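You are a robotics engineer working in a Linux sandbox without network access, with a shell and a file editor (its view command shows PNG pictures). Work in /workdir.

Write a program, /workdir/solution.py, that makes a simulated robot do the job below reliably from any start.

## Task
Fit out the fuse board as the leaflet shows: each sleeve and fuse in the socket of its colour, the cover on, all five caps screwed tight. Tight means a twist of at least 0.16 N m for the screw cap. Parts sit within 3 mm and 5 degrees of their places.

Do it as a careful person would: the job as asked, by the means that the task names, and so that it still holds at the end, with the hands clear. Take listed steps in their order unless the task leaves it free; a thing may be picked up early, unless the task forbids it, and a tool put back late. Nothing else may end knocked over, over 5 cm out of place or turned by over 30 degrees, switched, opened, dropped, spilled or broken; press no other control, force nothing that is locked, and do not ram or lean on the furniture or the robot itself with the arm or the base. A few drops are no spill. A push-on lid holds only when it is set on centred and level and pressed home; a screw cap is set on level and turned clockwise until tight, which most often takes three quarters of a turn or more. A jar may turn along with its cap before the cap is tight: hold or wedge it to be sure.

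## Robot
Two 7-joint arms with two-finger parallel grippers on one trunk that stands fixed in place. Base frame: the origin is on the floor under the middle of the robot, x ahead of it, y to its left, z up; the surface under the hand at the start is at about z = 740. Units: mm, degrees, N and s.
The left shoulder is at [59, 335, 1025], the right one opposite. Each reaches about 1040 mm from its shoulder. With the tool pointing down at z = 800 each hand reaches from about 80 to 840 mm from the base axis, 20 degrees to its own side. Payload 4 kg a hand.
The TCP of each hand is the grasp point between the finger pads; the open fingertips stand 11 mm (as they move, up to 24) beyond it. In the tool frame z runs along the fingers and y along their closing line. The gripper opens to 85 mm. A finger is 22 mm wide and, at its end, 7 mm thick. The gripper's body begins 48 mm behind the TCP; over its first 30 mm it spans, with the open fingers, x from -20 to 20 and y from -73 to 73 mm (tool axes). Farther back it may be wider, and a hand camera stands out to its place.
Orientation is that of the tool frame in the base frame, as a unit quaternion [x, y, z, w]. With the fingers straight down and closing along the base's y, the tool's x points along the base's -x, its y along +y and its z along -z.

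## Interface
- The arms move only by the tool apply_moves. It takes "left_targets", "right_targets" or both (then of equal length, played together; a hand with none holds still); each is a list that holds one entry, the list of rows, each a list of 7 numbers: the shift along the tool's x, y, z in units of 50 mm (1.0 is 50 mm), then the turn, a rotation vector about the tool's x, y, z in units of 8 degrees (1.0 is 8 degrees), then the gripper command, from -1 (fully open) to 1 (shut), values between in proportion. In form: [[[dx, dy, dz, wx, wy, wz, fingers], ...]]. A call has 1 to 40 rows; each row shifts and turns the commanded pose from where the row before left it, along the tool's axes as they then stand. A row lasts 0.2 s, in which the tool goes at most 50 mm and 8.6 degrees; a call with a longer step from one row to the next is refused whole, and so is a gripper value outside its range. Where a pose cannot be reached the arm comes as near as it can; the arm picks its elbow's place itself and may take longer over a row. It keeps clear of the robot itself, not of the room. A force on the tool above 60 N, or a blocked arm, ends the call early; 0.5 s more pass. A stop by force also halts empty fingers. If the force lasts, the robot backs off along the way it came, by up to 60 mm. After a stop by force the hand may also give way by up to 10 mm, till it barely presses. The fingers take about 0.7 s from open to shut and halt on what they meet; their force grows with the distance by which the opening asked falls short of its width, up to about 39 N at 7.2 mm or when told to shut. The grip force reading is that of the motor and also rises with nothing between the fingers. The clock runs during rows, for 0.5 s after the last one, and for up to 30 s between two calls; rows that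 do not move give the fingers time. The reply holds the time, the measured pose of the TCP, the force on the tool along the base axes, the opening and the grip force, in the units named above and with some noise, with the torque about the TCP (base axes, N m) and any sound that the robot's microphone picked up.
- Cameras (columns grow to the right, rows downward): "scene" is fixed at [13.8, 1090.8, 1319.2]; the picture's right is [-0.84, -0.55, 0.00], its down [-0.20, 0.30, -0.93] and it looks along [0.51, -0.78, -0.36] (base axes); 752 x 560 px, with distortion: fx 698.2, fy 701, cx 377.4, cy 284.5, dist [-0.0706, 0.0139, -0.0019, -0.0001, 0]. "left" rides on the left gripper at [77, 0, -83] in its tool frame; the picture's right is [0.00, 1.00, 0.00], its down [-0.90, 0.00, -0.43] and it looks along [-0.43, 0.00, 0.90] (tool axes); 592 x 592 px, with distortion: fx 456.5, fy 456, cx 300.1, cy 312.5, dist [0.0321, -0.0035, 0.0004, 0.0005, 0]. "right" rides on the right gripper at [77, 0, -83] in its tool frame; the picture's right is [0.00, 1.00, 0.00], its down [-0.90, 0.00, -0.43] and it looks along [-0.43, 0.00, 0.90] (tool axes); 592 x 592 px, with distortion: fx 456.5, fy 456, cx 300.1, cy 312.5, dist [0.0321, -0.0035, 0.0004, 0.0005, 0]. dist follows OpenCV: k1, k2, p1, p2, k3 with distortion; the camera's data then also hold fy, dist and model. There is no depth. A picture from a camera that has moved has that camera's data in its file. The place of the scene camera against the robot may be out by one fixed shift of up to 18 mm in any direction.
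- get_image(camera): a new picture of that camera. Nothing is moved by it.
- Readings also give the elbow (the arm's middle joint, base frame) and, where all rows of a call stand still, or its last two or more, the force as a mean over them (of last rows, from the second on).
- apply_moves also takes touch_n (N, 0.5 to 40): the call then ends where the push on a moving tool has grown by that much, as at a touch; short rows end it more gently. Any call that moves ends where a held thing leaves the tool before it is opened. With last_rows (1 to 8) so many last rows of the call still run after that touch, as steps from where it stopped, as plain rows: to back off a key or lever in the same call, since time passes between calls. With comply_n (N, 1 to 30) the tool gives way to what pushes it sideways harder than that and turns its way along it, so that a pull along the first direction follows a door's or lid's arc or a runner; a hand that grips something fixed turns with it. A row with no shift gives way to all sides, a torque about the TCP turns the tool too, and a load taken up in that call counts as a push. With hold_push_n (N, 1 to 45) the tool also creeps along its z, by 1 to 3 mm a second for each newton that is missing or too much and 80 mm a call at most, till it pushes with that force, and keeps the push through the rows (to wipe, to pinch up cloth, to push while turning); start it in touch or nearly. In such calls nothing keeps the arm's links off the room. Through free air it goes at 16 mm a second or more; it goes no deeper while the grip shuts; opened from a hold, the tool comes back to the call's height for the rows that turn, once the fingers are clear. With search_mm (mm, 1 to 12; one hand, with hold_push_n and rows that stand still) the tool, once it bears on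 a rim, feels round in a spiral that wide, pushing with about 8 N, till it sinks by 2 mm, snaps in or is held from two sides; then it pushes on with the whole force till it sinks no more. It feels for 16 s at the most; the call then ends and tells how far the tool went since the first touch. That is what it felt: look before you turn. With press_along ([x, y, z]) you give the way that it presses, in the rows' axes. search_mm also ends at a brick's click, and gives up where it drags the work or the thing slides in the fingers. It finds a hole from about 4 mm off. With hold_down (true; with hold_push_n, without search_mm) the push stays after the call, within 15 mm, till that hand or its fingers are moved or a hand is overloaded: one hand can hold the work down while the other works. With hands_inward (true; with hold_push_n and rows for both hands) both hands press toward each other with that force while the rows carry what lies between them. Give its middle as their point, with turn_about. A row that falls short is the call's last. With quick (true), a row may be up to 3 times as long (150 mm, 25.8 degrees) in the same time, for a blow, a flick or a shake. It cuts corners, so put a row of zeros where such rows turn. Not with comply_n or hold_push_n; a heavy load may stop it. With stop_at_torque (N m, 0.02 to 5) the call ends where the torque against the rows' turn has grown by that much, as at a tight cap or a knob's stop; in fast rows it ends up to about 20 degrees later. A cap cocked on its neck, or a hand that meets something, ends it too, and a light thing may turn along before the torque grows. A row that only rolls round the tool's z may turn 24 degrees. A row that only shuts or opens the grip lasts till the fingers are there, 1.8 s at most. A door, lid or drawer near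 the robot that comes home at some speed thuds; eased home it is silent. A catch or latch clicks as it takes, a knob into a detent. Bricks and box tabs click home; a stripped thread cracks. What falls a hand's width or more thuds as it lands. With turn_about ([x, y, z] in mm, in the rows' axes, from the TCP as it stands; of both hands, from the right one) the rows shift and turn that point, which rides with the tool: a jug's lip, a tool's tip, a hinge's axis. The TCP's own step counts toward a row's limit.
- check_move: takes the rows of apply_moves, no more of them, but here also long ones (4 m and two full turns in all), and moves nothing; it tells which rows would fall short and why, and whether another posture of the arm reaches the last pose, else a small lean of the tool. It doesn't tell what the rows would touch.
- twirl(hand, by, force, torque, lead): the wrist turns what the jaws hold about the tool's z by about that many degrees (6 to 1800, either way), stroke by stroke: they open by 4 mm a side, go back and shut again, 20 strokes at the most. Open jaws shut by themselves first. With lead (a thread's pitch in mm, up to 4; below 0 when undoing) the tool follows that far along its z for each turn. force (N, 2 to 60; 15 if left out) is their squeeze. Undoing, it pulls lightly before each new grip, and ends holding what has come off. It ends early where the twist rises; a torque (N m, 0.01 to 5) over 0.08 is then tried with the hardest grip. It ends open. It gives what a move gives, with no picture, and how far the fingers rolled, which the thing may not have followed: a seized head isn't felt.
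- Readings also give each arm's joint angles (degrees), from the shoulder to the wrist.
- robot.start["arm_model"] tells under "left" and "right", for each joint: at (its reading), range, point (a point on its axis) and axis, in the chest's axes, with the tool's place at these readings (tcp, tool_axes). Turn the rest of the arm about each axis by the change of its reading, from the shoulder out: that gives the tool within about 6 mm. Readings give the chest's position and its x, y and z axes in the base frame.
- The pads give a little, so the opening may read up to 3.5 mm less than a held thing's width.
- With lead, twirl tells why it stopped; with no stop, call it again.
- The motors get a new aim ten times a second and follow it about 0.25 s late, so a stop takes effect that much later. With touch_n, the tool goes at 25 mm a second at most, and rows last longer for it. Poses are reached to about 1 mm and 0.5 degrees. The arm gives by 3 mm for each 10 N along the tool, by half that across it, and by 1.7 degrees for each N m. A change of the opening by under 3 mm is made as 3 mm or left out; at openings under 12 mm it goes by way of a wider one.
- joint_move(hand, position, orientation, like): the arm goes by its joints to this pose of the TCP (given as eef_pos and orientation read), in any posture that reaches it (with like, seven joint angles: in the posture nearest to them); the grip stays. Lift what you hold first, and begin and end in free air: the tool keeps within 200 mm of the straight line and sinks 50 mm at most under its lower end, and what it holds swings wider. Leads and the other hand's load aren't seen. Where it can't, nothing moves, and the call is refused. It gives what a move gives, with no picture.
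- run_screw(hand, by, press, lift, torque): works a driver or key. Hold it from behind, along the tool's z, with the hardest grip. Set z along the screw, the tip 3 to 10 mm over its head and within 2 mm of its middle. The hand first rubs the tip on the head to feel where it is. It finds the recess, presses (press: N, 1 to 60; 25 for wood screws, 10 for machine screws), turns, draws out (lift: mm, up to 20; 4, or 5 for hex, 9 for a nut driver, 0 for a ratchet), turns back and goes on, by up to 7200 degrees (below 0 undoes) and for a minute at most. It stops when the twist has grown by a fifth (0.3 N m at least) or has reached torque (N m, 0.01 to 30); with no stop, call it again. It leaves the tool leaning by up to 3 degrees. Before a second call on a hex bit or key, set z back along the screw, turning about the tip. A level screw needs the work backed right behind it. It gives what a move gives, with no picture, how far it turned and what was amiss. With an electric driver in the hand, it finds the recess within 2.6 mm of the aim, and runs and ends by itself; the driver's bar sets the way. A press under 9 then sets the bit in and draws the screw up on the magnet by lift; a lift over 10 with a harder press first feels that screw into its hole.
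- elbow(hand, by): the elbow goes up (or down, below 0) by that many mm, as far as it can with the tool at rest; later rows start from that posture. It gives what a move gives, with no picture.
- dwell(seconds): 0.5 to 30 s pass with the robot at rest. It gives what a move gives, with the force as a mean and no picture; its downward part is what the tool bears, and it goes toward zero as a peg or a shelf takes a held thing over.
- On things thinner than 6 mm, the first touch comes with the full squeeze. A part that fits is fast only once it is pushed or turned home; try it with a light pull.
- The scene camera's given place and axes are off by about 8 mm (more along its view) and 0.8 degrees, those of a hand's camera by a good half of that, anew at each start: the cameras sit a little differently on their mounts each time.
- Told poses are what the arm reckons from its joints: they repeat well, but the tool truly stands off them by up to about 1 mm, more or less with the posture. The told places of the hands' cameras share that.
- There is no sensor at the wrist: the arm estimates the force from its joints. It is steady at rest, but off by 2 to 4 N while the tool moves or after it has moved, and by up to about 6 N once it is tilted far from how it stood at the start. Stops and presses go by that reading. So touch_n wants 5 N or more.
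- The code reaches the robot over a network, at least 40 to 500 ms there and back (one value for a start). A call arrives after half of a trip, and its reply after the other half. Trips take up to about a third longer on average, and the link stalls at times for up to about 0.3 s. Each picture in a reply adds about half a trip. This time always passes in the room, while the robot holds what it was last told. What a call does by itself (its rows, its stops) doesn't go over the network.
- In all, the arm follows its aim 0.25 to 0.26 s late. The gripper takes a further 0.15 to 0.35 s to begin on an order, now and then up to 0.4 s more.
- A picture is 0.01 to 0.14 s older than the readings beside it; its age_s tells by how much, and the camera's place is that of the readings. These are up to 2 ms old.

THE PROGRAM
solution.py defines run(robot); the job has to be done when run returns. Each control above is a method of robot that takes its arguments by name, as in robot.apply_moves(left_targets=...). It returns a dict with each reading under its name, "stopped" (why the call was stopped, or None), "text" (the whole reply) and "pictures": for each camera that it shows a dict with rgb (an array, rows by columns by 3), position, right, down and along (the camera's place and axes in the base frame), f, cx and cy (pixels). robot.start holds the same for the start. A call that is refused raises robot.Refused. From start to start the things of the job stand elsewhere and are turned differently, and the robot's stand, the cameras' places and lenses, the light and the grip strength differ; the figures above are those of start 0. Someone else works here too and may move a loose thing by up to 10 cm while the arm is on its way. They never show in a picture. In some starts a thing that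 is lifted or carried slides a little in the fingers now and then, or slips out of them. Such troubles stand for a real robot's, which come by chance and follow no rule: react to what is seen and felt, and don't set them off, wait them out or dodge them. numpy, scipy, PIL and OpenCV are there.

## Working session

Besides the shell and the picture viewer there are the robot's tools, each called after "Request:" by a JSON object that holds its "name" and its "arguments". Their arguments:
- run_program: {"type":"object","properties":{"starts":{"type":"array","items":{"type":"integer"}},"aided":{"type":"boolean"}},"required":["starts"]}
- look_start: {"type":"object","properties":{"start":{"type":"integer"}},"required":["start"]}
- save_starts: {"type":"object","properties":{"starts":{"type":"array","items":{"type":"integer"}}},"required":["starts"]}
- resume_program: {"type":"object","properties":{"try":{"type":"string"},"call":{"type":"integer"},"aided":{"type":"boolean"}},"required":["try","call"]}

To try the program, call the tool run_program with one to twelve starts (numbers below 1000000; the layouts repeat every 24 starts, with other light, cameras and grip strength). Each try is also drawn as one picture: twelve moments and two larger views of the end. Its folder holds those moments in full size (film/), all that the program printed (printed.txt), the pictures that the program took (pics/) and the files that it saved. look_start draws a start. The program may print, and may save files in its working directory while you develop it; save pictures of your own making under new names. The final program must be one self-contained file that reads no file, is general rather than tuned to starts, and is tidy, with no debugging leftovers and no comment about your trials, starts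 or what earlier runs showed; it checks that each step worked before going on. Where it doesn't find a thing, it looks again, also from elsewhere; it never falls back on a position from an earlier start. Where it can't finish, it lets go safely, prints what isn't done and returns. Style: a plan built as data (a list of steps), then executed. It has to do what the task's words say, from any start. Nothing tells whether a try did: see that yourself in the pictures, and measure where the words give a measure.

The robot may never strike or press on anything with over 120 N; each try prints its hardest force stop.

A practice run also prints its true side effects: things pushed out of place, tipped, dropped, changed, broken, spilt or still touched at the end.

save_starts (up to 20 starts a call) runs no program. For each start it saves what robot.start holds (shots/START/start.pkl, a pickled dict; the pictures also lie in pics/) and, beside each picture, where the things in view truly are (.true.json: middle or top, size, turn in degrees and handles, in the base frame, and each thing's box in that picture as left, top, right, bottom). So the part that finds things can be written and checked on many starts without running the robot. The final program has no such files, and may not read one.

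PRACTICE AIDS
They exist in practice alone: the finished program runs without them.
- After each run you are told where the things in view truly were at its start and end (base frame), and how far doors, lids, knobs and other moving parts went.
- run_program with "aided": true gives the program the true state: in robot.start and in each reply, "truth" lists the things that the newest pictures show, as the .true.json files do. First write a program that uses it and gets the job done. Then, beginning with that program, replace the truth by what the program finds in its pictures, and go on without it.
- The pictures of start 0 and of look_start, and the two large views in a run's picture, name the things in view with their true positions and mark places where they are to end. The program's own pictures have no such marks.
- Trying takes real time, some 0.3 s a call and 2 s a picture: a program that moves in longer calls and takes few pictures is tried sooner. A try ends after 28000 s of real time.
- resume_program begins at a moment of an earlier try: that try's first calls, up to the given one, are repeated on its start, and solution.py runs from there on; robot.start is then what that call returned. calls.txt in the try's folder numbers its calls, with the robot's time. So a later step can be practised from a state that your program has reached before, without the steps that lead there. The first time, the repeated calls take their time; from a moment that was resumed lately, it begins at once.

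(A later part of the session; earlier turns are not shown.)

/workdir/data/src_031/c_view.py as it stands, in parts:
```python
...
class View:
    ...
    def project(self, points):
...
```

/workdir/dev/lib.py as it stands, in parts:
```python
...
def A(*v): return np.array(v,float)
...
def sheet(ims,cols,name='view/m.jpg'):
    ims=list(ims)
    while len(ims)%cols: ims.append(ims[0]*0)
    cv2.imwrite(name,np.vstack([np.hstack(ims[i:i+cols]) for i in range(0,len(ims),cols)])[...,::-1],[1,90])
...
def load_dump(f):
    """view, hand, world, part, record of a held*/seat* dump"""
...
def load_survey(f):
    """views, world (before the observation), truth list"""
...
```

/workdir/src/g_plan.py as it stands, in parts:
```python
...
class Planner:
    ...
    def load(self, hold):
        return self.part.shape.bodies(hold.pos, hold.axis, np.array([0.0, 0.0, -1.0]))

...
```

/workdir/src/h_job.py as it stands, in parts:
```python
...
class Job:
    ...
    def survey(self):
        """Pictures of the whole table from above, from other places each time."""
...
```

```bash
cd /workdir; cat src/h_job.py
```

```text
# ------------------------------------------------------------------------------- the job

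LEAD = 3.6          # of the caps' thread
TORQUE = 0.35       # N m; tight is 0.16, and the rest is a margin
SCREWED = 9.0       # how far a cap goes down from being set on till it is tight
TRIES = 8           # for each step
SURVEY = ((520, 480), (720, 480), (720, 160), (520, 160), (320, 160), (320, 480))
SEATS = {"sleeve": (26.5, 7.6), "cover": (22.2, 2.0), "fuse": (46.0, 3.0), "cap": (61.0, 4.0)}
# For each kind: the height of its middle when seated, and how far above that it may be let go.

PLAN = ([("seat", "sleeve", colour) for colour in COLOURS]
        + [("seat", "cover", None)]
        + [("seat", "fuse", colour) for colour in COLOURS]
        + [(action, "cap", colour) for colour in COLOURS for action in ("seat", "tighten")])


class Job:
    """Carries out the steps of the plan, one hand at a time."""

    def __init__(self, robot):
        self.hands = [Hand(robot, side) for side in ("left", "right")]
        self.world = None
        self.surveys = 0
        self.part = None        # the part that is being worked on
        self.held = None        # while it is between the fingers: the hand and the hold

    def terrain(self):
        return self.world.terrain(self.part if self.held else None) if self.world else Terrain([])

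    def nearest(self, place):
        return min(self.hands, key=lambda hand: norm(place.pos - hand.arm.shoulder))

    def go(self, hand, pose):
        """Bring an empty hand to a pose, with the other one out of its way."""
        terrain = self.terrain()
        for other in self.hands:
            if other is not hand:
                other.park(terrain)
        hand.travel(pose, terrain)

    # ---- looking

    def survey(self):
        """Pictures of the whole table from above, from other places each time."""
        shift, views = ((0, 0), (-30, 70), (25, -60))[self.surveys % 3], []
        self.surveys += 1
        for hand, (x, y) in itertools.product(self.hands, np.add(SURVEY, shift)):
            hand.opening = OPEN
            self.go(hand, Pose(np.array([x, y * np.sign(hand.arm.shoulder[1]), 1040.0]), 0.0, 25.0))
            views.append(hand.look())
        return views

    def board_views(self, board):
        """Close pictures of the board from three sides, by each hand."""
        middle, views = board.at([-20.0, 0.0, 0.0]), []
        for hand, (roll, height) in itertools.product(self.hands, ((90.0, 150.0), (0.0, 110.0), (-90.0, 150.0))):
            out = hand.arm.outward(middle)
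            beyond = max(norm((middle - hand.arm.shoulder)[:2]) - 670.0, 0.0)
            pos = middle - heading(out) * beyond + heading(out + roll) * abs(roll) / 3 + UP * height
            self.go(hand, Pose(pos, out + roll))
            views.append(hand.look())
        return views

    def begin(self):
        """Find the board, match the cameras to it and find the things around it."""
        for hand in self.hands:
            hand.reposture()
            hand.park(self.terrain())
        while self.world is None:
            try:
                views = self.survey()
                board = find_board(views)
                board = calibrate(self.hands, views + self.board_views(board), board)
                self.world = World(board, views)
                self.world.observe(views)
            except Trouble:
                if self.surveys >= 3:
                    raise
        if self.world.lost():
            self.world.observe(self.survey())

    def search_table(self):
        self.world.observe(self.survey(), fallen=True)

    def look_around(self, hand):
        """Bring the things under a hand up to date, and the whole table if one of them is gone."""
        lost = self.world.lost()
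        self.world.observe([hand.look()])
        if any(thing not in lost for thing in self.world.lost()):
            self.search_table()

    def look_at_held(self):
        """See how the part sits between the fingers. Gives whether it has slid."""
        hand, hold = self.held
        seen = hold.with_part_at(hand, *fit_held(self.part.shape, *hold.in_room(hand), hand.look(), hand.rot))
        slid = norm(seen.pos - hold.pos) > 1.8 or angle_between(seen.axis, hold.axis) > 4.5
        if slid:
            self.held = hand, seen
        return slid

    def inspect(self, place, hand):
        """Look at the part from aslant, if possible with this hand. Gives its offset from the place, or None.

        A part that lies level is looked at along its length and past an end, since its middle tells too little.
        """
        def cost(option):
            looker, pose = option
            return planner.cost(looker, pose) + abs(looker.arm.roll(pose)) / 300.0 + 2.0 * (looker is not hand)

        shape, planner = self.part.shape, Planner(self.world, self.hands, self.part)
        over = place.pos + UP * (60.0 + (shape.solids[0] @ shape.frame(place.axis))[:, 2].max())
        if place.axis[2] > 0.5:
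            sights = [(over, yaw) for yaw in YAWS]
        else:
            sights = [(over + (shape.reach + 40.0) * out, bearing(-out) + aside)
                      for out in (place.axis, -place.axis) for aside in (-20.0, 0.0, 20.0)]
        poses = [Pose(sight + 90.0 * heading(yaw), yaw) for sight, yaw in sights]
        for looker, pose in sorted(itertools.product(self.hands, poses), key=cost):
            if cost((looker, pose)) < np.inf and looker.joints_at(pose, self.terrain(), OPEN) is not None:
                looker.opening = OPEN
                self.go(looker, pose)
                return self.world.offset_from(place, self.part, looker.look())
        raise Trouble(f"no hand can look at the {self.part.kind}")

    # ---- moving a part

    def seat_of(self, kind, colour):
        board, (height, short) = self.world.board, SEATS[kind]
        if kind == "cover":
            return Place(board.at(UP * height), heading(board.yaw + 90.0), short, fixed=True, either_way=True)
        return Place(board.socket(colour, height), UP, short, fixed=True)

    def choose(self, kind, colour, seat):
        """Decide which part to take and how. If none can be taken, it is one that stands in the way."""
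        wanted = [thing for thing in self.world.things if thing.suits(kind, colour) and not thing.fitted]
        if all(part.pos is None for part in wanted):
            self.search_table()
        wanted = sorted((part for part in wanted if part.pos is not None),
                        key=lambda part: (part is not self.part, -part.pos[1]))
        for self.part in wanted:
            move = Planner(self.world, self.hands, self.part).next_move(seat)
            if move:
                return move
        loose = [thing for thing in self.world.things
                 if thing.kind in HANDLING and thing.pos is not None and not thing.fitted]
        for part in wanted:
            for self.part in sorted(loose, key=lambda thing: norm(thing.pos - part.pos))[1:5]:
                if Planner(self.world, self.hands, part, ignoring=self.part).next_move(seat):
                    move = Planner(self.world, self.hands, self.part).move_aside()
                    if move:
                        return move
        for self.part in wanted:
            self.part.pos = None
        raise Trouble(f"the {kind} cannot be reached" if wanted else f"the {kind} is nowhere to be seen")

    def take(self, move):
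        """Come down around the part and shut the fingers on it."""
        hand, hold = move.hand, move.hold
        hand.opening = hold.opening
        hand.move(move.pick.moved(UP * HOVER))
        if hand.feel(move.pick, force=9.0, step=5.0):
            raise Trouble(f"the fingers met something on their way to the {self.part.kind}")
        hand.settle(move.pick)
        hand.grip(hold.width - 9.0)
        if abs(hand.width - hold.width + 1.0) > 2.8:
            raise Trouble(f"the fingers did not get a proper hold of the {self.part.kind}")
        self.held = hand, hold.with_part_at(hand, self.part.pos, self.part.axis)

    def bring(self, places):
        """Hold the part over the first of these places that it can be put at, else over a free one.

        Gives that place and the pose of the hand there.
        """
        hand, planner = self.held[0], Planner(self.world, self.hands, self.part, clearance=-1.5)
        for looks in range(4):
            hold = self.held[1]
            options = ((place, planner.carry(hand, hand.joints, hand.pose, hold, place))
                       for place in places + planner.stages())
            place, pose = next((option for option in options if option[1]), (None, None))
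            if pose is None:
                raise Trouble(f"no place was found to put the {self.part.kind}")
            load = planner.load(hold)
            room = planner.terrain.headroom(pose.carries(load[0]), Terrain.LOOSE)[0]
            hand.travel(pose.moved(UP * (10.0 - room)), planner.terrain, load)
            if looks == 3 or not self.look_at_held():
                return place, pose

    def lower(self, pose, place):
        """Let the held part down till it bears. Gives whether it got as low as its place asks."""
        hand, near = self.held[0], pose.moved(UP * 16.0)
        if hand.feel(near, step=5.0):
            return False
        lag = hand.settle(near) * [1.0, 1.0, 0.0]
        touched = hand.feel(pose.moved(lag - UP * (place.short + 2.0)))
        if touched and hand.pos[2] > pose.pos[2] and place.fixed:
            hand.wriggle()
        return hand.pos[2] < pose.pos[2]

    def release(self):
        (hand, hold), self.held = self.held, None
        hand.grip(hold.opening)
        hand.move(hand.pose.moved(UP * HOVER))

    def put(self, wished):
        """Put the held part at the place wished for, else on a free one. Gives where it went."""
        for places in (wished, wished, []):
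            place, pose = self.bring(places)
            if self.lower(pose, place) or not place.fixed:
                self.part.pos, self.part.axis, self.part.askew = place.pos, place.axis, False
                self.release()
                return place

    def let_go(self):
        """After a trouble: set down what is held, and lift the hands clear."""
        if self.held and self.held[0].width > self.held[1].width - 4.0:
            try:
                self.put([])
            except Trouble:
                if self.held:
                    hand, hold = self.held
                    hand.feel(hand.pose.moved(UP * (TABLE + 8.0 - hold.in_room(hand)[0][2])), step=4.0)
        if self.held:
            self.part.pos = None
            self.release()
        for hand in self.hands:
            if hand.pos[2] < CLEAR - 10.0:
                hand.grip(max(hand.opening, hand.width + 7.0))
                with suppress(Trouble):
                    hand.move(hand.pose.at_height(CLEAR))

    # ---- the steps

    def see_seated(self, seat, hand):
        """Note whether the part sits in its seat, rests somewhere on it or is not there."""
        offset = self.inspect(seat, hand)
        self.part.fitted = offset is not None and norm(offset) < 3.4
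        self.part.pos, self.part.axis = (None, None) if offset is None else (seat.pos + offset, seat.axis)

    def find_again(self, seat):
        """After a trouble: look for the part in its seat, then all over the table."""
        if self.part.askew:
            self.part.pos, self.part.askew = None, False
        if seat and (self.part.pos is None or norm(self.part.pos - seat.pos) < 1.0):
            self.see_seated(seat, self.nearest(seat))
        if self.part.pos is None:
            self.search_table()

    def seat(self, kind, colour):
        """Get a part into its seat and see that it sits there."""
        seat, sighted = self.seat_of(kind, colour), None
        if self.part and not self.part.fitted:
            self.find_again(seat if self.part.suits(kind, colour) else None)
            if self.part.fitted:
                return
        for _ in range(20):
            move = self.choose(kind, colour, seat)
            hand, hover = move.hand, move.pick.moved(UP * HOVER)
            if sighted is not self.part or not hand.is_at(hover, 14.0):
                hand.opening = move.hold.opening
                self.go(hand, hover)
                self.look_around(hand)
                sighted = self.part
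                continue
            sighted = None
            self.take(move)
            if self.put([move.place]) is seat:
                self.see_seated(seat, hand)
                if self.part.fitted:
                    return
                raise Trouble(f"the {kind} does not sit in its place")
        raise Trouble(f"the {kind} did not get into its place")

    def turn_cap(self, hand, by):
        """Take the cap from above and turn it. Gives whether the twist rose to TORQUE."""
        cap, opening = self.part, 2 * CAP.radius + 12.0
        pose = Pose(cap.pos + UP * CAP.length / 2, hand.arm.outward(cap.pos))
        hand.opening = opening
        self.go(hand, pose.moved(UP * HOVER))
        if hand.feel(pose, force=9.0, step=5.0):
            raise Trouble("the fingers met something on their way to the cap")
        hand.settle(pose)
        stopped = hand.twirl(by, TORQUE)
        hand.grip(opening)
        hand.move(hand.pose.moved(UP * HOVER))
        return "torque" in (stopped or "")

    def tighten(self, kind, colour):
        """Screw the cap that was just set on down till it is tight, and see that it is down."""
        if not self.part.fitted:
            self.seat(kind, colour)
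        cap, tight = self.part, Place(self.seat_of(kind, colour).pos - UP * SCREWED, UP)
        hand = self.nearest(tight)
        for _ in range(3):
            stiff = self.turn_cap(hand, 1080.0)
            offset = self.inspect(tight, hand)
            if offset is None:
                cap.fitted, cap.pos = False, None
                raise Trouble("the cap is no longer on its socket")
            cap.pos = tight.pos + UP * offset[2]
            if stiff and offset[2] < 3.5:
                return
            if stiff:
                self.turn_cap(hand, -360.0)
                raise Trouble("the cap jammed before it was down")
        raise Trouble("the cap did not come tight")

    def carry_out(self, action, kind, colour):
        """Do one step of the plan, trying again after each trouble."""
        for tried in range(1, TRIES + 1):
            try:
                if tried > 1:
                    self.let_go()
                return getattr(self, action)(kind, colour)
            except Trouble as trouble:
                if tried == TRIES:
                    raise
                print(f"Trying again: {trouble}.")

    def finish(self):
        self.let_go()
        for hand in sorted(self.hands, key=lambda hand: hand.is_at(hand.arm.home, 10.0)):
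            hand.park(self.terrain())


def run(robot):
    job, steps = Job(robot), list(PLAN)
    try:
        job.begin()
        while steps:
            job.carry_out(*steps[0])
            del steps[0]
    except Exception as trouble:        # whatever it is, the hands have to let go safely
        print(f"Stopped: {trouble}.")
    try:
        job.finish()
    except Trouble as trouble:
        print(f"The hands are not clear: {trouble}.")
    left = ", ".join(" ".join(filter(None, (action, colour, kind))) for action, kind, colour in steps)
    print(f"Not done: {left}." if steps else "The fuse board is fitted out.")
```

```bash
cd /workdir; ls runs | tail -12; d=runs/033_start6; ls $d | head -100 | tr '\n' ' '; echo; awk '$1>=440' $d/log.txt | cut -c1-190 | head -150
```

```text
032_start12
032_start2
032_start3
032_start6
032_start7
032_start9
033_start1
033_start13
033_start16
033_start3
033_start6
033_start9
calls.txt film film.png held0053.pkl held0111.pkl held0128.pkl held0145.pkl held0163.pkl held0179.pkl held0196.pkl held0213.pkl held0230.pkl held0247.pkl held0264.pkl held0281.pkl held0298.pkl held0315.pkl held0378.pkl held0380.pkl held0447.pkl held0463.pkl held0535.pkl held0538.pkl held0541.pkl held0559.pkl held0562.pkl held0565.pkl held0620.pkl held0622.pkl held0637.pkl held0640.pkl held0643.pkl held0660.pkl held0663.pkl held0666.pkl held0727.pkl held0806.pkl held0823.pkl log.txt pics printed.txt seat0071.pkl seat0136.pkl seat0153.pkl seat0187.pkl seat0204.pkl seat0221.pkl seat0238.pkl seat0255.pkl seat0272.pkl seat0289.pkl seat0306.pkl seat0323.pkl seat0339.pkl seat0388.pkl seat0397.pkl seat0410.pkl seat0471.pkl seat0482.pkl seat0497.pkl seat0583.pkl seat0688.pkl seat0736.pkl seat0748.pkl seat0757.pkl seat0771.pkl seat0831.pkl seat0842.pkl seat0851.pkl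 solution.py state0043.pkl state0046.pkl state0059.pkl state0061.pkl state0097.pkl state0101.pkl state0104.pkl state0117.pkl state0121.pkl state0136.pkl state0138.pkl state0153.pkl state0156.pkl state0169.pkl state0172.pkl state0187.pkl state0189.pkl state0204.pkl state0206.pkl state0221.pkl state0223.pkl state0238.pkl state0240.pkl state0255.pkl state0257.pkl state0272.pkl state0274.pkl state0289.pkl state0291.pkl state0306.pkl 
 445  1171 take  cap l [547.7   9.6 767.2] yaw 349 tilt 0 open 57 w 50.3 hold [ 0.   0.  10.1] lag [-0.  -0.4 -0.1] err [ 0.7 -1.4  0.2] tilt 90
 447  1175   held  d [0. 0. 0.] ang 0.0 same was err [-0.7  0.1  0.3] tilt 90
 451  1183   lower ok yaw -90 tilt 0 at [430.    0.  769.1] off [-0.3 -0.  -2.5]  STAGE [1. 0. 0.]
 461  1209 take  cap r [430.2   2.1 757. ] yaw 0 tilt -25 open 47 w 33.7 hold [-6.9 -0.  15.9] lag [ 0.1  0.2 -0.4] err [ 0.2 -0.9  0. ] tilt 90
 463  1213   held  d [0. 0. 0.] ang 0.0 same was err [ 0.9 -0.7  0.6] tilt 0
 467  1221   lower ok yaw 0 tilt 65 at [586.7  79.6 818. ] off [ 0.1  0.2 -3.2]  
 471  1230   height 0.5  err [ 0.2 -0.4  0. ] tilt 0
 478  1323   twirl ['fingers rolled: 872.0', 'strokes: 7', 'stopped: the twist at the wrist rose to the torque asked for'] [598.6, 80.0, 817.5]
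 482  1334   height 1.5  err [ 0.2 -0.4  0. ] tilt 0
 490  1354 take  cap r [ 601.2 -272.1  757. ] yaw -93 tilt -25 open 47 w 34.3 hold [-7.4  0.  15.1] lag [-0.2 -0.1  0.5] err [ 0.2 -1.1  0. ] tilt 90
 492  1360 INJECTED slip  cap row 18 of 21 far 17
 492  1360 >>> Trying again: the held thing left the tool.
 494  1364 let_go
 497  1374   height None  err [ 8.1 29.6  2. ] tilt 0
 524  1427 survey; lost: [' cap', ' cap']
 533  1457 take  cap r [ 574.3 -422.5  757. ] yaw 46 tilt -25 open 47 w 34.3 hold [-6.7  0.  15. ] lag [0.7 0.3 0.3] err [ 0.3 -0.5  0. ] tilt 90
 535  1462   held  d [0. 0. 0.] ang 0.0 same was err [-0.2 -0.2  0.1] tilt 0
 536  1464   lower FAILED yaw 0 tilt 65 at [587.3  19.6 817.4] off [ 0.1  0.5 33.1] touch 
 538  1466   held  d [0. 0. 0.] ang 0.0 same was err [0.6 0.  0.5] tilt 0
 539  1468   lower FAILED yaw 0 tilt 65 at [587.3  19.6 817.4] off [-0.3 -0.  33.3] touch 
 541  1471   held  d [0. 0. 0.] ang 0.0 same was err [-0.2 -0.4 -0.3] tilt 0
 545  1480   lower ok yaw 345 tilt 65 at [419.6   2.8 779.4] off [-0.3 -0.4 -1.6] touch STAGE [0. 0. 1.]
 557  1520 take  cap l [429.5  -0.3 765. ] yaw 0 tilt 12 open 47 w 33.2 hold [-0.8  0.  20.2] lag [ 0.8 -0.   0. ] err [-0.5 -0.3  0. ] tilt 0
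 559  1523   held  d [0. 0. 0.] ang 0.0 same was err [-0.4  0.4  0.1] tilt 0
 560  1525   lower FAILED yaw 0 tilt 12 at [594.8  19.6 824.9] off [ 0.2 -0.5 33.3] touch 
 562  1526   held  d [0. 0. 0.] ang 0.0 same was err [ 0.1 -0.4 -0.5] tilt 0
 563  1529   lower FAILED yaw 0 tilt 12 at [594.8  19.6 824.9] off [ 0.8  0.2 33.2] touch 
 565  1532   held  d [0. 0. 0.] ang 0.0 same was err [-0.2  0.6  0.4] tilt 0
 569  1540   lower ok yaw 0 tilt 12 at [426.6   0.  786.9] off [ 0.1  0.4 -2.1]  STAGE [0. 0. 1.]
 578  1562 take  cap l [429.7  -0.4 765. ] yaw 0 tilt 12 open 47 w 33.2 hold [-1.8 -0.  20.1] lag [-0.2  0.4 -0.1] err [-0.3 -0.4  0. ] tilt 0
 579  1563   STOP apply_moves stopped in row 6 (left hand): the held thing left the tool; the commanded pose is now the measured one
 579  1563 >>> Trying again: the left arm did not get there: stopped in row 6 (left hand): the held thing left the tool; the commanded pose is now the measured one.
 581  1567 let_go
 583  1571   height None  err [ 7.1 29.6  2. ] tilt 0
 609  1622   found  cap [497.4  86.7 765. ] [ 0.  0. -1.] 
 609  1622   found  cap [590.9 -10.5 800.2] [0. 0. 1.] 
 609  1622 survey; lost: [' cap']
 618  1662 take  cap l [496.3  86.2 765. ] yaw 15 tilt 50 open 47 w 34.3 hold [5.6 0.  7.3] lag [ 0.  -1.  -0.6] err [-0.7 -0.8  0. ] tilt 180
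 620  1668   held SLID d [ 1.6  0.  -1.6] ang 2.3  was err [0.3 0.6 1.1] tilt 90
 622  1670   held  d [0. 0. 0.] ang 0.0 same was err [-0.7 -0.9  1.3] tilt 92
 626  1679   lower FAILED yaw -119 tilt -38 at [431.1   1.9 767.9] off [ 0.3 -0.   0.4] touch STAGE [0.5 0.9 0. ]
 635  1698 take  cap l [428.3   2.4 757. ] yaw 238 tilt 60 open 47 w 34.0 hold [ 3.5  0.  19.3] lag [-0.2  0.3 -0.5] err [ 1.3 -0.6  0. ] tilt 90
 637  1705   held  d [0. 0. 0.] ang 0.0 same was err [ 0.7 -0.1  1.3] tilt 1
 638  1708   lower FAILED yaw 75 tilt -30 at [599.8  26.  823.4] off [ 0.6  0.5 33.9] touch 
 640  1710   held  d [0. 0. 0.] ang 0.0 same was err [ 0.3 -0.3  0.9] tilt 1
 641  1712   lower FAILED yaw 75 tilt -30 at [599.8  26.  823.4] off [-0.2 -0.3 33.9] touch 
 643  1719   held  d [0. 0. 0.] ang 0.0 same was err [-0.5  0.1  0.7] tilt 1
 647  1728   lower ok yaw 240 tilt -30 at [426.7  -5.7 785.4] off [ 0.1  0.  -1.4] touch STAGE [0. 0. 1.]
 658  1761 take  cap r [430.   -0.8 765. ] yaw 0 tilt 12 open 47 w 33.7 hold [-1.2 -0.  19.9] lag [0.4 0.4 0.2] err [-0.  -0.8  0. ] tilt 0
 660  1765   held  d [0. 0. 0.] ang 0.0 same was err [ 0.2  0.2 -0. ] tilt 1
 661  1768   lower FAILED yaw 75 tilt 12 at [597.4  16.8 824.7] off [-1.  -0.1 32.9] touch 
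 663  1769   held  d [0. 0. 0.] ang 0.0 same was err [ 0.1 -0.2  0.3] tilt 1
 664  1772   lower FAILED yaw 75 tilt 12 at [597.4  16.8 824.7] off [ 0.3  0.1 32.2] touch 
 666  1775   held  d [0. 0. 0.] ang 0.0 same was err [ 0.3 -0.2  0.2] tilt 1
 670  1783   lower ok yaw 75 tilt 12 at [429.2  -2.8 786.7] off [-0.3  0.  -1.8]  STAGE [0. 0. 1.]
 679  1804 take  cap r [429.2  -0.6 765. ] yaw 75 tilt 12 open 47 w 33.7 hold [-2.  0. 20.] lag [ 0.1 -0.5 -0.1] err [ 0.2 -0.6  0. ] tilt 0
 681  1809 INJECTED slip  cap row 3 of 9 far 113
 681  1809 >>> Trying again: the held thing left the tool.
 683  1812 let_go
 688  1826   height None  err [ 7.1 29.6  2. ] tilt 0
 717  1878 survey; lost: [' cap', ' cap']
 720  1896   found  cap [460.3   3.4 765. ] [0. 0. 1.] 
 725  1909 take  cap r [591.   -9.9 800.2] yaw 75 tilt 12 open 47 w 33.7 hold [-1.4 -0.  20.1] lag [-0.3  0.2 -0.1] err [0.  0.1 1.2] tilt 0
 727  1911   held  d [0. 0. 0.] ang 0.0 same was err [ 0.3 -0.5  0.8] tilt 0
 731  1919   lower ok yaw 75 tilt 11 at [597.4  17.1 825. ] off [ 0.1  0.6 -2.9]  
 736  1928   height 1.0  err [ 0.1 -0.4  0. ] tilt 0
 744  2025   twirl ['fingers rolled: 860.0', 'strokes: 7', 'stopped: it turns too hard, or the strokes slip, at about 0.31 N m'] [599.0, 19.9, 819.4]
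 748  2037   height 1.5  err [ 0.1 -0.4  0. ] tilt 0
 753  2062   twirl ['fingers rolled: 11.0', 'strokes: 2', 'stopped: the twist at the wrist rose to the torque asked for'] [598.5, 19.6, 818.8]
 757  2070   height 2.0  err [ 0.1 -0.4  0. ] tilt 0
 765  2099 take  cap r [460.1   3.5 765. ] yaw 0 tilt 12 open 47 w 34.3 hold [-1.  -0.  19.9] lag [0.7 0.3 0.2] err [ 0.1 -0.5  0. ] tilt 0
 767  2103 INJECTED slip  cap row 3 of 8 far 87
 767  2103 >>> Trying again: the held thing left the tool.
 769  2106 let_go
 771  2112   height None  err [  0.1 -60.4   9. ] tilt 0
 797  2164   found  cap [425.6 -16.7 765. ] [ 0.  0. -1.] 
 797  2164 survey; lost: [' cap']
 804  2194 take  cap r [425.8 -16.  765. ] yaw 120 tilt -35 open 47 w 34.3 hold [-3.9 -0.   6. ] lag [-0.7  0.1 -0.7] err [ 0.8 -1.   0. ] tilt 180
 806  2200   held  d [0. 0. 0.] ang 0.0 same was err [-0.2 -0.8 -0.2] tilt 90
 810  2208   lower ok yaw 0 tilt 55 at [427.3  -0.  765.6] off [ 0.5 -0.3 -2. ]  STAGE [1. 0. 0.]
 821  2240 take  cap l [430.1  -1.7 757. ] yaw -0 tilt -12 open 47 w 34.3 hold [-7.5 -0.  14.1] lag [ 0.3  0.2 -0.4] err [ 0.1 -0.7  0. ] tilt 90
 823  2245   held  d [0. 0. 0.] ang 0.0 same was err [0.4 0.  0.1] tilt 0
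 827  2254   lower ok yaw 0 tilt 78 at [585.8 -40.4 815.3] off [ 0.6  0.6 -3.2] touch 
 831  2262   height 1.5  err [ 0.1 -0.4  0. ] tilt 0
 838  2349   twirl ['fingers rolled: 900.0', 'strokes: 6'] [597.9, -39.7, 819.3]
 842  2356   height 1.5  err [ 0.1 -0.4  0. ] tilt 0
 847  2380   twirl ['fingers rolled: 17.0', 'strokes: 2', 'stopped: the twist at the wrist rose to the torque asked for'] [597.5, -39.9, 818.2]
 851  2388   height 1.5  err [ 0.1 -0.4  0. ] tilt 0
 878  2446 survey; lost: [' cap']
 878  2446 >>> Trying again: the cap is nowhere to be seen.
 878  2446 let_go
 905  2506 survey; lost: [' cap']
 905  2506 >>> Trying again: the cap is nowhere to be seen.
 905  2506 let_go
 933  2571 survey; lost: [' cap']
 933  2571 >>> Trying again: the cap is nowhere to be seen.
 933  2571 let_go
 961  2637 survey; lost: [' cap']
 961  2637 >>> Trying again: the cap is nowhere to be seen.
 961  2637 let_go
 989  2704 survey; lost: [' cap']
 989  2704 >>> Trying again: the cap is nowhere to be seen.
 989  2704 let_go
1017  2769 survey; lost: [' cap']
1017  2769 >>> Trying again: the cap is nowhere to be seen.
1017  2769 let_go
1045  2835 survey; lost: [' cap']
1045  2835 >>> Trying again: the cap is nowhere to be seen.
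1045  2835 let_go
1073  2902 survey; lost: [' cap']
1073  2902 Traceback Traceback (most recent call last):
  File "<string>", line 101, in _co2
  File "solution.py", line 1666, in carry_out
    return getattr(self, action)(kind, colour)
           ~~~~~~~~~~~~~~~~~~~~~^^^^^^^^^^^^^^
  File "solution.py", line 1609, in seat
    move = self.choose(kind, colour, seat)
  File "<string>", line 34, in g
  File "solution.py", line 1507, in choose
    raise Trouble(f"the {kind} cannot be reached" if wanted else f"the {kind} is nowhere to be seen")
<run_path>.Trouble: the cap is nowhere to be seen
1073  2902 >>> Stopped: the cap is nowhere to be seen.
1073  2902 let_go
1075  2917 >>> Not done: seat yellow cap, tighten yellow cap.
1075  2917 cpu 238 real 1269 mem 338
```

```bash
cd /workdir; cat dev/lib.py; cat exp/slip_cap.py; cat dev/an.py; cat dev/ed.py; df -h /workdir | tail -1
```

```text
import glob,pickle,time,sys,types,os
for f in sorted(glob.glob('/workdir/src/*.py')): exec(compile(open(f).read(),f,'exec'))
np.set_printoptions(precision=2,suppress=True,linewidth=200)
def A(*v): return np.array(v,float)
class FakeRobot:
    def __init__(s,start): s.start=dict({'pictures':{x:{'position':start[x+'_eef_pos']+Rotation.from_quat(start[x+'_orientation']).apply([77,0,-83])} for x in ('left','right')}},**start)
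def mkview(r,hands):
    h=hands[r['side']=='right']; h.pos,h.rot,h.width=r['pos']+h.bias,r['rot'],r['width']; v=View(r['pic'],h); v.truth=r.get('truth'); return v
def dataset(d):
    st=pickle.load(open(d+'/start.pkl','rb')); hands=[Hand(FakeRobot(st),s) for s in ('left','right')]
    recs=pickle.load(open(d+'/survey.pkl','rb'))
    return hands,[mkview(r,hands) for r in recs]
def dots(im,v,P,col=(255,0,255),s=1):
    for u in v.project(np.reshape(P,(-1,3))): 
        if np.abs(u).max()<5000: cv2.circle(im,(int((u[0]+.5)*s*16-8),int((u[1]+.5)*s*16-8)),16,col,-1,cv2.LINE_AA,4)
def sheet(ims,cols,name='view/m.jpg'):
    ims=list(ims)
    while len(ims)%cols: ims.append(ims[0]*0)
    cv2.imwrite(name,np.vstack([np.hstack(ims[i:i+cols]) for i in range(0,len(ims),cols)])[...,::-1],[1,90])
def world_of(s):
    """calibrated hands, views, board, truth for layout s (cached calibration)"""
    hands,views=dataset(f'data/{s}'); c=f'data/cal{s}.pkl'
    if os.path.exists(c):
        b,e=pickle.load(open(c,'rb')); b=Board(*b)
        for h,x in zip(hands,e): h.mount,h.bias,h.gains=x; h.take(h.reply)
        for v in views: v.develop()
    else:
        b=calibrate(hands,views,find_board(views[:12])); pickle.dump(((b.x,b.y,b.yaw),[(h.mount,h.bias,h.gains) for h in hands]),open(c,'wb'))
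    tr={}
    for v in views:
        for t in v.truth or []: tr[(t['name'],tuple(t['centre']))]=t
    return hands,views,b,list(tr.values())
def found_world(s):
    """World of layout s from a cached detection (no views kept)"""
    c=f'data/world{s}.pkl'; st=pickle.load(open(f'data/{s}/start.pkl','rb'))
    if not os.path.exists(c):
        hands,views,b,tr=world_of(s); W=World(b,views[:12]); W.observe(views[:12])
        pickle.dump(((b.x,b.y,b.yaw),W.top,[(t.pos,t.axis) for t in W.things]),open(c,'wb'))
    b,top,P=pickle.load(open(c,'rb'))
    class V:
        def plan_view(s,g,t): return np.ones(g.shape[:2])
    W=World(Board(*b),[V()]); W.top=top
    for t,(p,a) in zip(W.things,P): t.pos,t.axis=p,a
    hands=[Hand(FakeRobot(st),x) for x in ('left','right')]
    for h in hands:
        q=np.array(ELBOW_UP,float); q[0]=0
        for k in range(200):
            pos,rot,J=h.arm.forward(q); g=np.append((h.arm.home.pos-pos)/1000,np.radians(turn_vector(h.arm.home.rot@rot.T))); q=q+0.2*np.degrees(np.linalg.pinv(J)@g)+0.05*(np.eye(7)-np.linalg.pinv(J)@J)@(np.array(ELBOW_UP)-q)*[0,0,1,0,1,0,0]
        h.joints=h.home_joints=q; h.pos,h.rot=h.aim=h.arm.home.pos,h.arm.home.rot
    return W,hands
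NAMES={'green':'six','red':'ten','grey':'sixteen','blue':'twenty','yellow':'twenty-five'}
def load_dump(f):
    """view, hand, world, part, record of a held*/seat* dump"""
    d=pickle.load(open(f,'rb')); h=types.SimpleNamespace(**{k:d[k] for k in 'mount bias gains pos rot width side'.split()})
    v=View.__new__(View); v.hand=h; v.raw=cv2.imdecode(d['png'],1)
    for a in 'told_pos told_rot focal centre lens fingers size'.split(): setattr(v,a,d[a])
    v.told_pos=v.told_pos+d.get('gap',0); v.develop()
    class V:
        def plan_view(s,g,t): return np.ones(g.shape[:2])
    W=World(Board(*d['board']),[V()])
    for t,(p,a,ft) in zip(W.things,d['things']): t.pos,t.axis,t.fitted=p,a,ft
    return v,h,W,W.things[d['index']],d
def true_of(d,pos):
    n={'cap':'screw cap','cover':'fuse cover','fuse':NAMES.get(d['colour'],'')+' amp fuse','sleeve':'%s gauge sleeve'%d['colour']}.get(d['kind'])
    T=[t for t in d['truth'] or [] if t['name']==n]
    return min(T,key=lambda t:norm(A(*t['centre'])-pos)) if T else None
def draw_shape(im,v,shape,pos,axis,col,s=1):
    p,_,sh=shape.edges(pos,axis,v.eye); dots(im,v,p[sh>0.12*sh.max()],col,s)
def load_survey(f):
    """views, world (before the observation), truth list"""
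    d=pickle.load(open(f,'rb')); views=[]; tr={}
    for r in d['views']:
        v=View.__new__(View); v.hand=types.SimpleNamespace(**{k:r[k] for k in 'mount bias gains side'.split()}); v.raw=cv2.imdecode(r['png'],1)
        for a in 'told_pos told_rot focal centre lens fingers size'.split(): setattr(v,a,r[a])
        v.develop(); views.append(v)
        for t in r['truth'] or []:
            if not any(u['name']==t['name'] and norm(A(*u['centre'])-t['centre'])<15 for u in tr.values()): tr[len(tr)]=t
    class V:
        def plan_view(s,g,t): return np.ones(g.shape[:2])
    W=World(Board(*d['board']),[V()]); W.top=d['top']
    for t,(p,a,ft) in zip(W.things,d['things']): t.pos,t.axis,t.fitted=p,a,ft
    return views,W,list(tr.values())
def name_of(t): return {'cap':'screw cap','cover':'fuse cover','fuse':NAMES.get(t.colour,'')+' amp fuse','sleeve':'%s gauge sleeve'%t.colour}.get(t.kind)
exec(open('/workdir/exp/log.py').read())
# experiment: let go of the load in mid-carry, as a slip would
KINDS=('cap',); LEFT={'n':5}; _rng={}
if KINDS==('cover',): PLAN[:]=[s for s in PLAN if s[1]=='cover']
_bring=Job.bring
def _bring2(s,places):
    _R['job']=s; _R['wished']=places; return _bring(s,places)
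Job.bring=_bring2
_travel=Hand.travel
def _travel2(s,goal,terrain,load=()):
    job=_R.get('job')
    if len(load) and job.part.kind in KINDS and LEFT['n'] and _R['wished'] and _R['wished'][0].fixed:
        rng=_rng.setdefault(0,np.random.default_rng(int(abs(job.world.board.x*1e4))%10**6))
        route=s.arm.route(s.joints,s.pose,goal,terrain,s.width,load)
        if route and 4<len(route[0])<38 and rng.random()<0.6:
            poses=route[0]; far=np.array([norm((p.pos-goal.pos)[:2]) for p in poses]); k=int(np.argmax(far<rng.uniform(20,150))); k=max(min(k,len(poses)-1),2)
            rows=s.rows(poses[:k+1]); shut=s.opening
            for r in rows[k-1:]: r[6]=float(np.clip(1-2*(job.held[1].opening)/OPEN,-1,1))
            rows+=[[0]*6+[rows[-1][6]]]*3
            s.take(s.order('apply_moves',**{s.side+'_targets':[rows]})); s.grip(shut); LEFT['n']-=1
            log('INJECTED slip',_nm(job.part),'row',k,'of',len(poses),'far %.0f'%far[k]); raise Trouble('the held thing left the tool')
    return _travel(s,goal,terrain,load)
Hand.travel=_travel2
import sys,glob,re,numpy as np,collections
H=collections.defaultdict(list); O=collections.defaultdict(list)
for f in sorted(glob.glob('runs/%s_start*/log.txt'%sys.argv[1])):
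    L=open(f).read().split('\n'); kind=None; last=''; shown=None; n=0; st=0; tight=False; rolls=[]; sv=0
    out=[]
    for l in L:
        m=re.search(r'take (\w*) (\w+)',l)
        if m: kind=m[2]; last=l; n+=1; tight=False
        bad=any(k in l for k in ('STOP','SLID','FAILED','>>>','LOST','MOVED','SOUND','SEARCH','found','Traceback')) and 'fitted out' not in l
        if 'OFF' in l:
            v=np.array(re.search(r'\[(.*?)\]',l)[1].split(),float); bad=np.linalg.norm(v)>8
        if 'STAGE' in l: st+=1
        if 'survey' in l: sv+=1; bad='[]' not in l
        if 'twirl' in l: tight=True; rolls.append(re.search(r'rolled: (-?\d+)',l)[1]+('' if 'torque' in l else '!') if 'rolled' in l else l)
        m=re.search(r'height (\S+)',l)
        if m:
            if m[1]=='None' or abs(float(m[1]))>2.5: bad=True
            else: H[kind+'T'*tight].append(float(m[1]))
        m=re.search(r'lower ok.*off \[(.*?)\]',l)
        if m and 'STAGE' not in l: O[kind].append(np.array(m[1].split(),float))
        m=re.search(r'(take|held).*err \[(.*?)\]',l)
        if m and np.linalg.norm(np.array(m[2].split(),float))>2.2: bad=True
        if bad:
            if shown is not last and last!=l and last: out.append('   ('+last[:110]+')')
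            shown=last; out.append(l[:int(sys.argv[2]) if len(sys.argv)>2 else 150])
    print('==',f[5:-8],'takes',n,'stages',st,'surveys',sv,'rolls',' '.join(rolls),'|',L[-2][:50],'DONE' if 'fitted out' in L[-3] else 'NOT DONE')
    print(*out[:int(sys.argv[3]) if len(sys.argv)>3 else 16],sep='\n',end='\n' if out else '')
np.set_printoptions(precision=1,suppress=True)
print('heights',{k:'%.1f..%.1f'%(min(v),max(v)) for k,v in H.items()})
print('lower off',{k:'%s..%s'%(np.min(v,0),np.max(v,0)) for k,v in O.items()})
def sub(p,*pairs):
    p='/workdir/'+p; t=open(p).read()
    for a,b in pairs:
        assert t.count(a)==1,(p,a,t.count(a)); t=t.replace(a,b)
    open(p,'w').write(t)
def between(p,a,b,new):
    p='/workdir/'+p; t=open(p).read(); i=t.index(a); j=t.index(b,i) if b else len(t); open(p,'w').write(t[:i]+new+t[j:])
/dev/vda        252G  7.3G   74G   9% /
```

```bash
cd /workdir; cat dev/k3.py; export OMP_NUM_THREADS=1 OPENBLAS_NUM_THREADS=1; ls runs/033_start6/survey*; python dev/k3.py runs/033_start6/survey0524.pkl runs/033_start6/survey0609.pkl 2>&1 | tail -20
```

```text
exec(open('/workdir/dev/lib.py').read())
for f in sys.argv[1:]:
    views,W,T=load_survey(f); before=[t.pos for t in W.things]; t0=time.time(); W.observe(views,True); print(f,'%.0fs'%(time.time()-t0))
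    for t,p in zip(W.things,before):
        if p is None or t.pos is None or norm(p-t.pos)>3:
            c=[u for u in T if u['name']==name_of(t)]; u=min(c,key=lambda u:norm(A(*u['centre'])-(t.pos if t.pos is not None else 0)),default=None)
            print('   ',t.colour or '',t.kind,'LOST' if t.pos is None else '%s err %s tilt %.0f/%s'%('ASKEW' if t.askew else '',u and np.round(t.pos-u['centre'],1),angle_between(t.axis,UP),u and u['tilt']))
runs/033_start6/survey0097.pkl
runs/033_start6/survey0366.pkl
runs/033_start6/survey0436.pkl
runs/033_start6/survey0524.pkl
runs/033_start6/survey0609.pkl
runs/033_start6/survey0717.pkl
runs/033_start6/survey0797.pkl
runs/033_start6/survey0878.pkl
runs/033_start6/survey0905.pkl
runs/033_start6/survey0933.pkl
runs/033_start6/survey0961.pkl
runs/033_start6/survey0989.pkl
runs/033_start6/survey1017.pkl
runs/033_start6/survey1045.pkl
runs/033_start6/survey1073.pkl
runs/033_start6/survey0524.pkl 5s
     cap LOST
     cap LOST
runs/033_start6/survey0609.pkl 9s
     cap  err [ 0.4 -0.3  0. ] tilt 180/180
     cap  err [-0.1 -0.5  1.2] tilt 0/0
     cap LOST
```

```bash
cd /workdir; cat > dev/v1.py <<'E'
exec(open('/workdir/dev/lib.py').read())
# v1.py survey.pkl x y z : crops round a point in the survey views
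views,W,tr=load_survey(sys.argv[1]); p=A(*map(float,sys.argv[2:5])); ims=[]
for v in views:
    u=v.project(p)
    if (u>20).all() and (u<572).all():
        im=cv2.getRectSubPix(v.raw,(130,130),tuple(map(float,u))); ims.append(cv2.resize(im,None,fx=2.5,fy=2.5,interpolation=cv2.INTER_CUBIC))
for f in sys.argv[5:]:
    v=load_dump(f)[0]; ims.append(cv2.resize(v.raw,(325,325),interpolation=cv2.INTER_AREA))
sheet(ims,4)
E
python dev/v1.py runs/033_start6/survey0524.pkl 591 -10 800 runs/033_start6/seat0497.pkl runs/033_start6/seat0583.pkl
```

```text
(no output)
```

View /workdir/view/m.jpg

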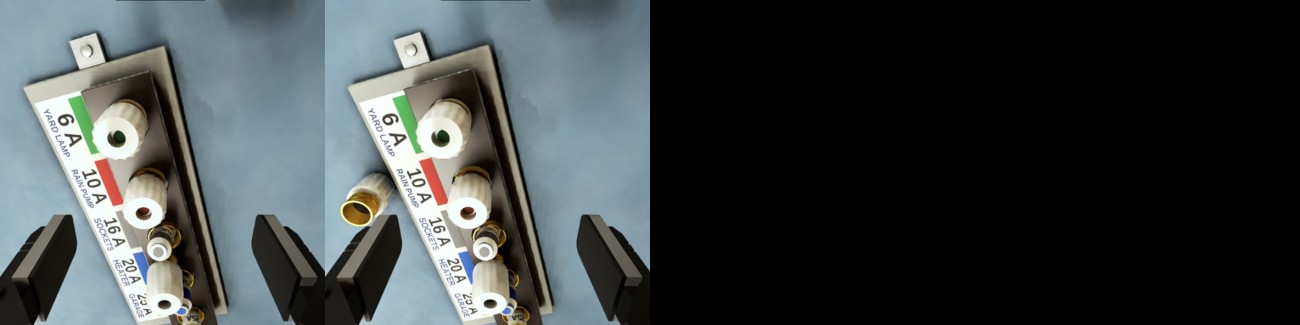

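```bash
cd /workdir; export OMP_NUM_THREADS=1 OPENBLAS_NUM_THREADS=1; cat > dev/v2.py <<'E'
exec(open('/workdir/dev/lib.py').read())
for s in range(24):
    b,top,P=pickle.load(open(f'data/world{s}.pkl','rb')); t=top.reshape(-1,2)
    caps=''.join('L' if abs(a[2])<.5 else 'U' if a[2]>0 else 'I' for p,a in P[3:8]); fu=''.join('L' if abs(a[2])<.5 else 'U' if a[2]>0 else 'I' for p,a in P[8:13])
    X=np.array([p for p,a in P[1:]])
    print(s,'board %.0f %.0f %.0f'%b,'top',t.min(0).astype(int),t.max(0).astype(int),caps,fu,'fz %.0f'%P[8][0][2],'things',X.min(0)[:2].astype(int),X.max(0)[:2].astype(int),'leaf',P[0][0][:2].astype(int))
E
python dev/v2.py
grep -l "left the tool" runs/*/log.txt | while read f; do awk -v f=$f '/ take /{t=$0} /STOP apply_moves.*left the tool/{print f; print "   " substr(t,1,75); print "   " substr($0,1,60); w=1} w&&/found|survey;/{print "   " substr($0,1,80); if($0~/survey;/)w=0}' $f; done | cut -c1-110 | head -90
```

```text
0 board 649 -30 -0 top [ 260 -706] [1028  650] LLLLL UUUUU fz 765 things [ 443 -502] [898 411] leaf [895 -32]
1 board 598 71 0 top [ 212 -610] [1022  740] LLLLL UUUUU fz 765 things [ 421 -202] [824 601] leaf [841 119]
2 board 599 -80 -0 top [ 212 -736] [1028  596] LLLLL UUULU fz 765 things [ 387 -443] [809 451] leaf [849 -40]
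3 board 597 -80 0 top [ 206 -730] [1022  596] LLLLL UUUUU fz 765 things [ 380 -509] [861 456] leaf [791 -98]
4 board 598 20 -0 top [ 212 -658] [1028  698] LLLLL UUUUU fz 765 things [ 371 -367] [775 464] leaf [817  90]
5 board 598 -80 0 top [ 212 -730] [1022  602] LLLLL UUUUU fz 765 things [ 418 -448] [819 364] leaf [821 -10]
6 board 599 20 0 top [ 212 -658] [1034  698] LLLLL UUUUU fz 765 things [ 443 -423] [927 437] leaf [822 -29]
7 board 598 120 0 top [ 212 -556] [1022  734] LLLLL UUUUU fz 765 things [ 411 -157] [824 516] leaf [855  57]
8 board 648 70 0 top [ 260 -610] [1022  746] LLLLL UUUUU fz 765 things [ 411 -320] [926 497] leaf [874  61]
9 board 598 120 0 top [ 212 -556] [1016  734] LLLLL UUUUU fz 765 things [ 420 -327] [792 463] leaf [841 247]
10 board 649 -80 0 top [ 260 -736] [1028  596] LLLLL UUUUU fz 765 things [ 410 -456] [901 403] leaf [ 860 -165]
11 board 598 20 0 top [ 212 -658] [1016  698] LLLLL UUUUU fz 765 things [ 431 -433] [856 417] leaf [848 -18]
12 board 598 -79 0 top [ 206 -730] [1022  596] LLLLL UUUUU fz 765 things [ 425 -426] [814 383] leaf [ 824 -119]
13 board 648 -30 -0 top [ 260 -712] [1022  650] LLLLL UUUUU fz 765 things [ 438 -410] [898 455] leaf [853 -47]
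14 board 599 69 0 top [ 212 -610] [1022  746] LLLLL UUUUU fz 765 things [ 413 -312] [861 525] leaf [837  50]
15 board 598 120 0 top [ 212 -556] [1028  740] LLLLL UUUUU fz 770 things [ 340 -332] [807 592] leaf [856  55]
16 board 597 119 -0 top [ 212 -556] [1028  740] LLLLL UUUUU fz 765 things [ 459 -277] [841 572] leaf [857  87]
17 board 599 21 0 top [ 206 -658] [1016  698] LLLLL UUUUU fz 765 things [ 425 -458] [881 389] leaf [839  48]
18 board 598 120 -0 top [ 212 -562] [1034  740] LLLLL UUUUU fz 765 things [ 442 -316] [888 577] leaf [841  49]
19 board 599 71 0 top [ 206 -604] [1028  740] LLLLL UUUUU fz 765 things [ 432 -363] [815 523] leaf [848 135]
20 board 598 -80 0 top [ 206 -730] [1022  596] LLLLL UUUUU fz 765 things [ 408 -503] [833 382] leaf [ 789 -165]
21 board 598 21 0 top [ 212 -658] [1028  698] LLLLL UUUUU fz 765 things [ 445 -348] [784 511] leaf [822  70]
22 board 649 120 0 top [ 254 -556] [1016  740] LLLLL UUUUU fz 765 things [ 489 -313] [897 632] leaf [864 121]
23 board 598 20 -0 top [ 200 -658] [1034  698] LLLLL UUUUU fz 765 things [ 367 -386] [776 504] leaf [825  93]
runs/020_start7/log.txt
    260   517 take  cap l [469.   57.3 757. ] yaw -120 tilt -25 open 47 w 34.3
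    261   519   STOP apply_moves stopped in row 4 (left hand): 
    268   536   found  cap [500.    3.3 757. ] [0.1 1.  0. ]
    375   823   found  cap [428.    7.7 757. ] [ 1. -0.  0.]
    375   823 survey; lost: [' cap']
runs/023_start6/log.txt
    439  1326 take  cap r [ 572.7 -423.8  757. ] yaw 46 tilt -25 open 47 w 34.
    458  1366   STOP apply_moves stopped in row 4 (right hand):
    486  1410 survey; lost: [' cap']
runs/023_start7/log.txt
    313   732 take  cap l [458.2 -43.7 757. ] yaw 239 tilt 50 open 47 w 34.3 h
    314   733   STOP apply_moves stopped in row 5 (left hand): 
    375   956   found  cap [401.6 -44.6 757. ] [0.8 0.6 0. ]
runs/024_start11/log.txt
    331   821 take  cap r [ 800.3 -290.5  757. ] yaw 12 tilt 50 open 47 w 34.4
    332   822   STOP apply_moves stopped in row 5 (right hand):
    335   825   found  cap [ 809.3 -294.8  765. ] [ 0.  0. -1.]
runs/024_start12/log.txt
    285   635 take  cap r [425.1 -97.4 757. ] yaw -40 tilt -35 open 47 w 34.6 
    286   637   STOP apply_moves stopped in row 8 (right hand):
    318   696   found  cap [456.5 -69.9 765. ] [ 0.  0. -1.]
    318   696 survey; lost: []
runs/024_start12/log.txt
    449  1200 take  cap r [ 536.6 -412.   757. ] yaw -6 tilt -25 open 47 w 34.
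    450  1202   STOP apply_moves stopped in row 7 (right hand):
    484  1258   found  cap [ 751.3 -402.8  757. ] [-0.9  0.5  0. ]
    484  1258 survey; lost: []
runs/030_start97/log.txt
    136   334 take  cover l [689.9  51.  752. ] yaw 270 tilt 12 open 67 w 54.0
    137   336   STOP apply_moves stopped in row 5 (left hand): 
    167   392   found  cover [674.2  57.5 752. ] [-0.1  1.   0. ]
    167   392 survey; lost: []
runs/030_start97/log.txt
    221   521 take  cap l [429.4 -12.3 757. ] yaw 0 tilt -25 open 47 w 33.2 ho
    222   523   STOP apply_moves stopped in row 5 (left hand): 
    251   576 survey; lost: [' cap']
runs/033_start3/log.txt
    360  1047 take  cap r [ 838.9 -413.8  757. ] yaw -7 tilt 37 open 47 w 34.3
    361  1050   STOP apply_moves stopped in row 7 (right hand):
    391  1109   found  cap [ 969.1 -395.1  757. ] [0.3 0.9 0. ] 
    391  1109 survey; lost: []
runs/033_start6/log.txt
     66   184 take green sleeve l [450.8  -1.3 749.5] yaw 0 tilt 0 open 34 w 2
     67   185   STOP apply_moves stopped in row 5 (left hand): 
     97   250   found green sleeve [476.3  12.  750.8] [ 0. -1.  0.] 
     97   250 survey; lost: []
runs/033_start6/log.txt
    578  1562 take  cap l [429.7  -0.4 765. ] yaw 0 tilt 12 open 47 w 33.2 hol
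    579  1563   STOP apply_moves stopped in row 6 (left hand): 
    609  1622   found  cap [497.4  86.7 765. ] [ 0.  0. -1.] 
    609  1622   found  cap [590.9 -10.5 800.2] [0. 0. 1.] 
    609  1622 survey; lost: [' cap']
```

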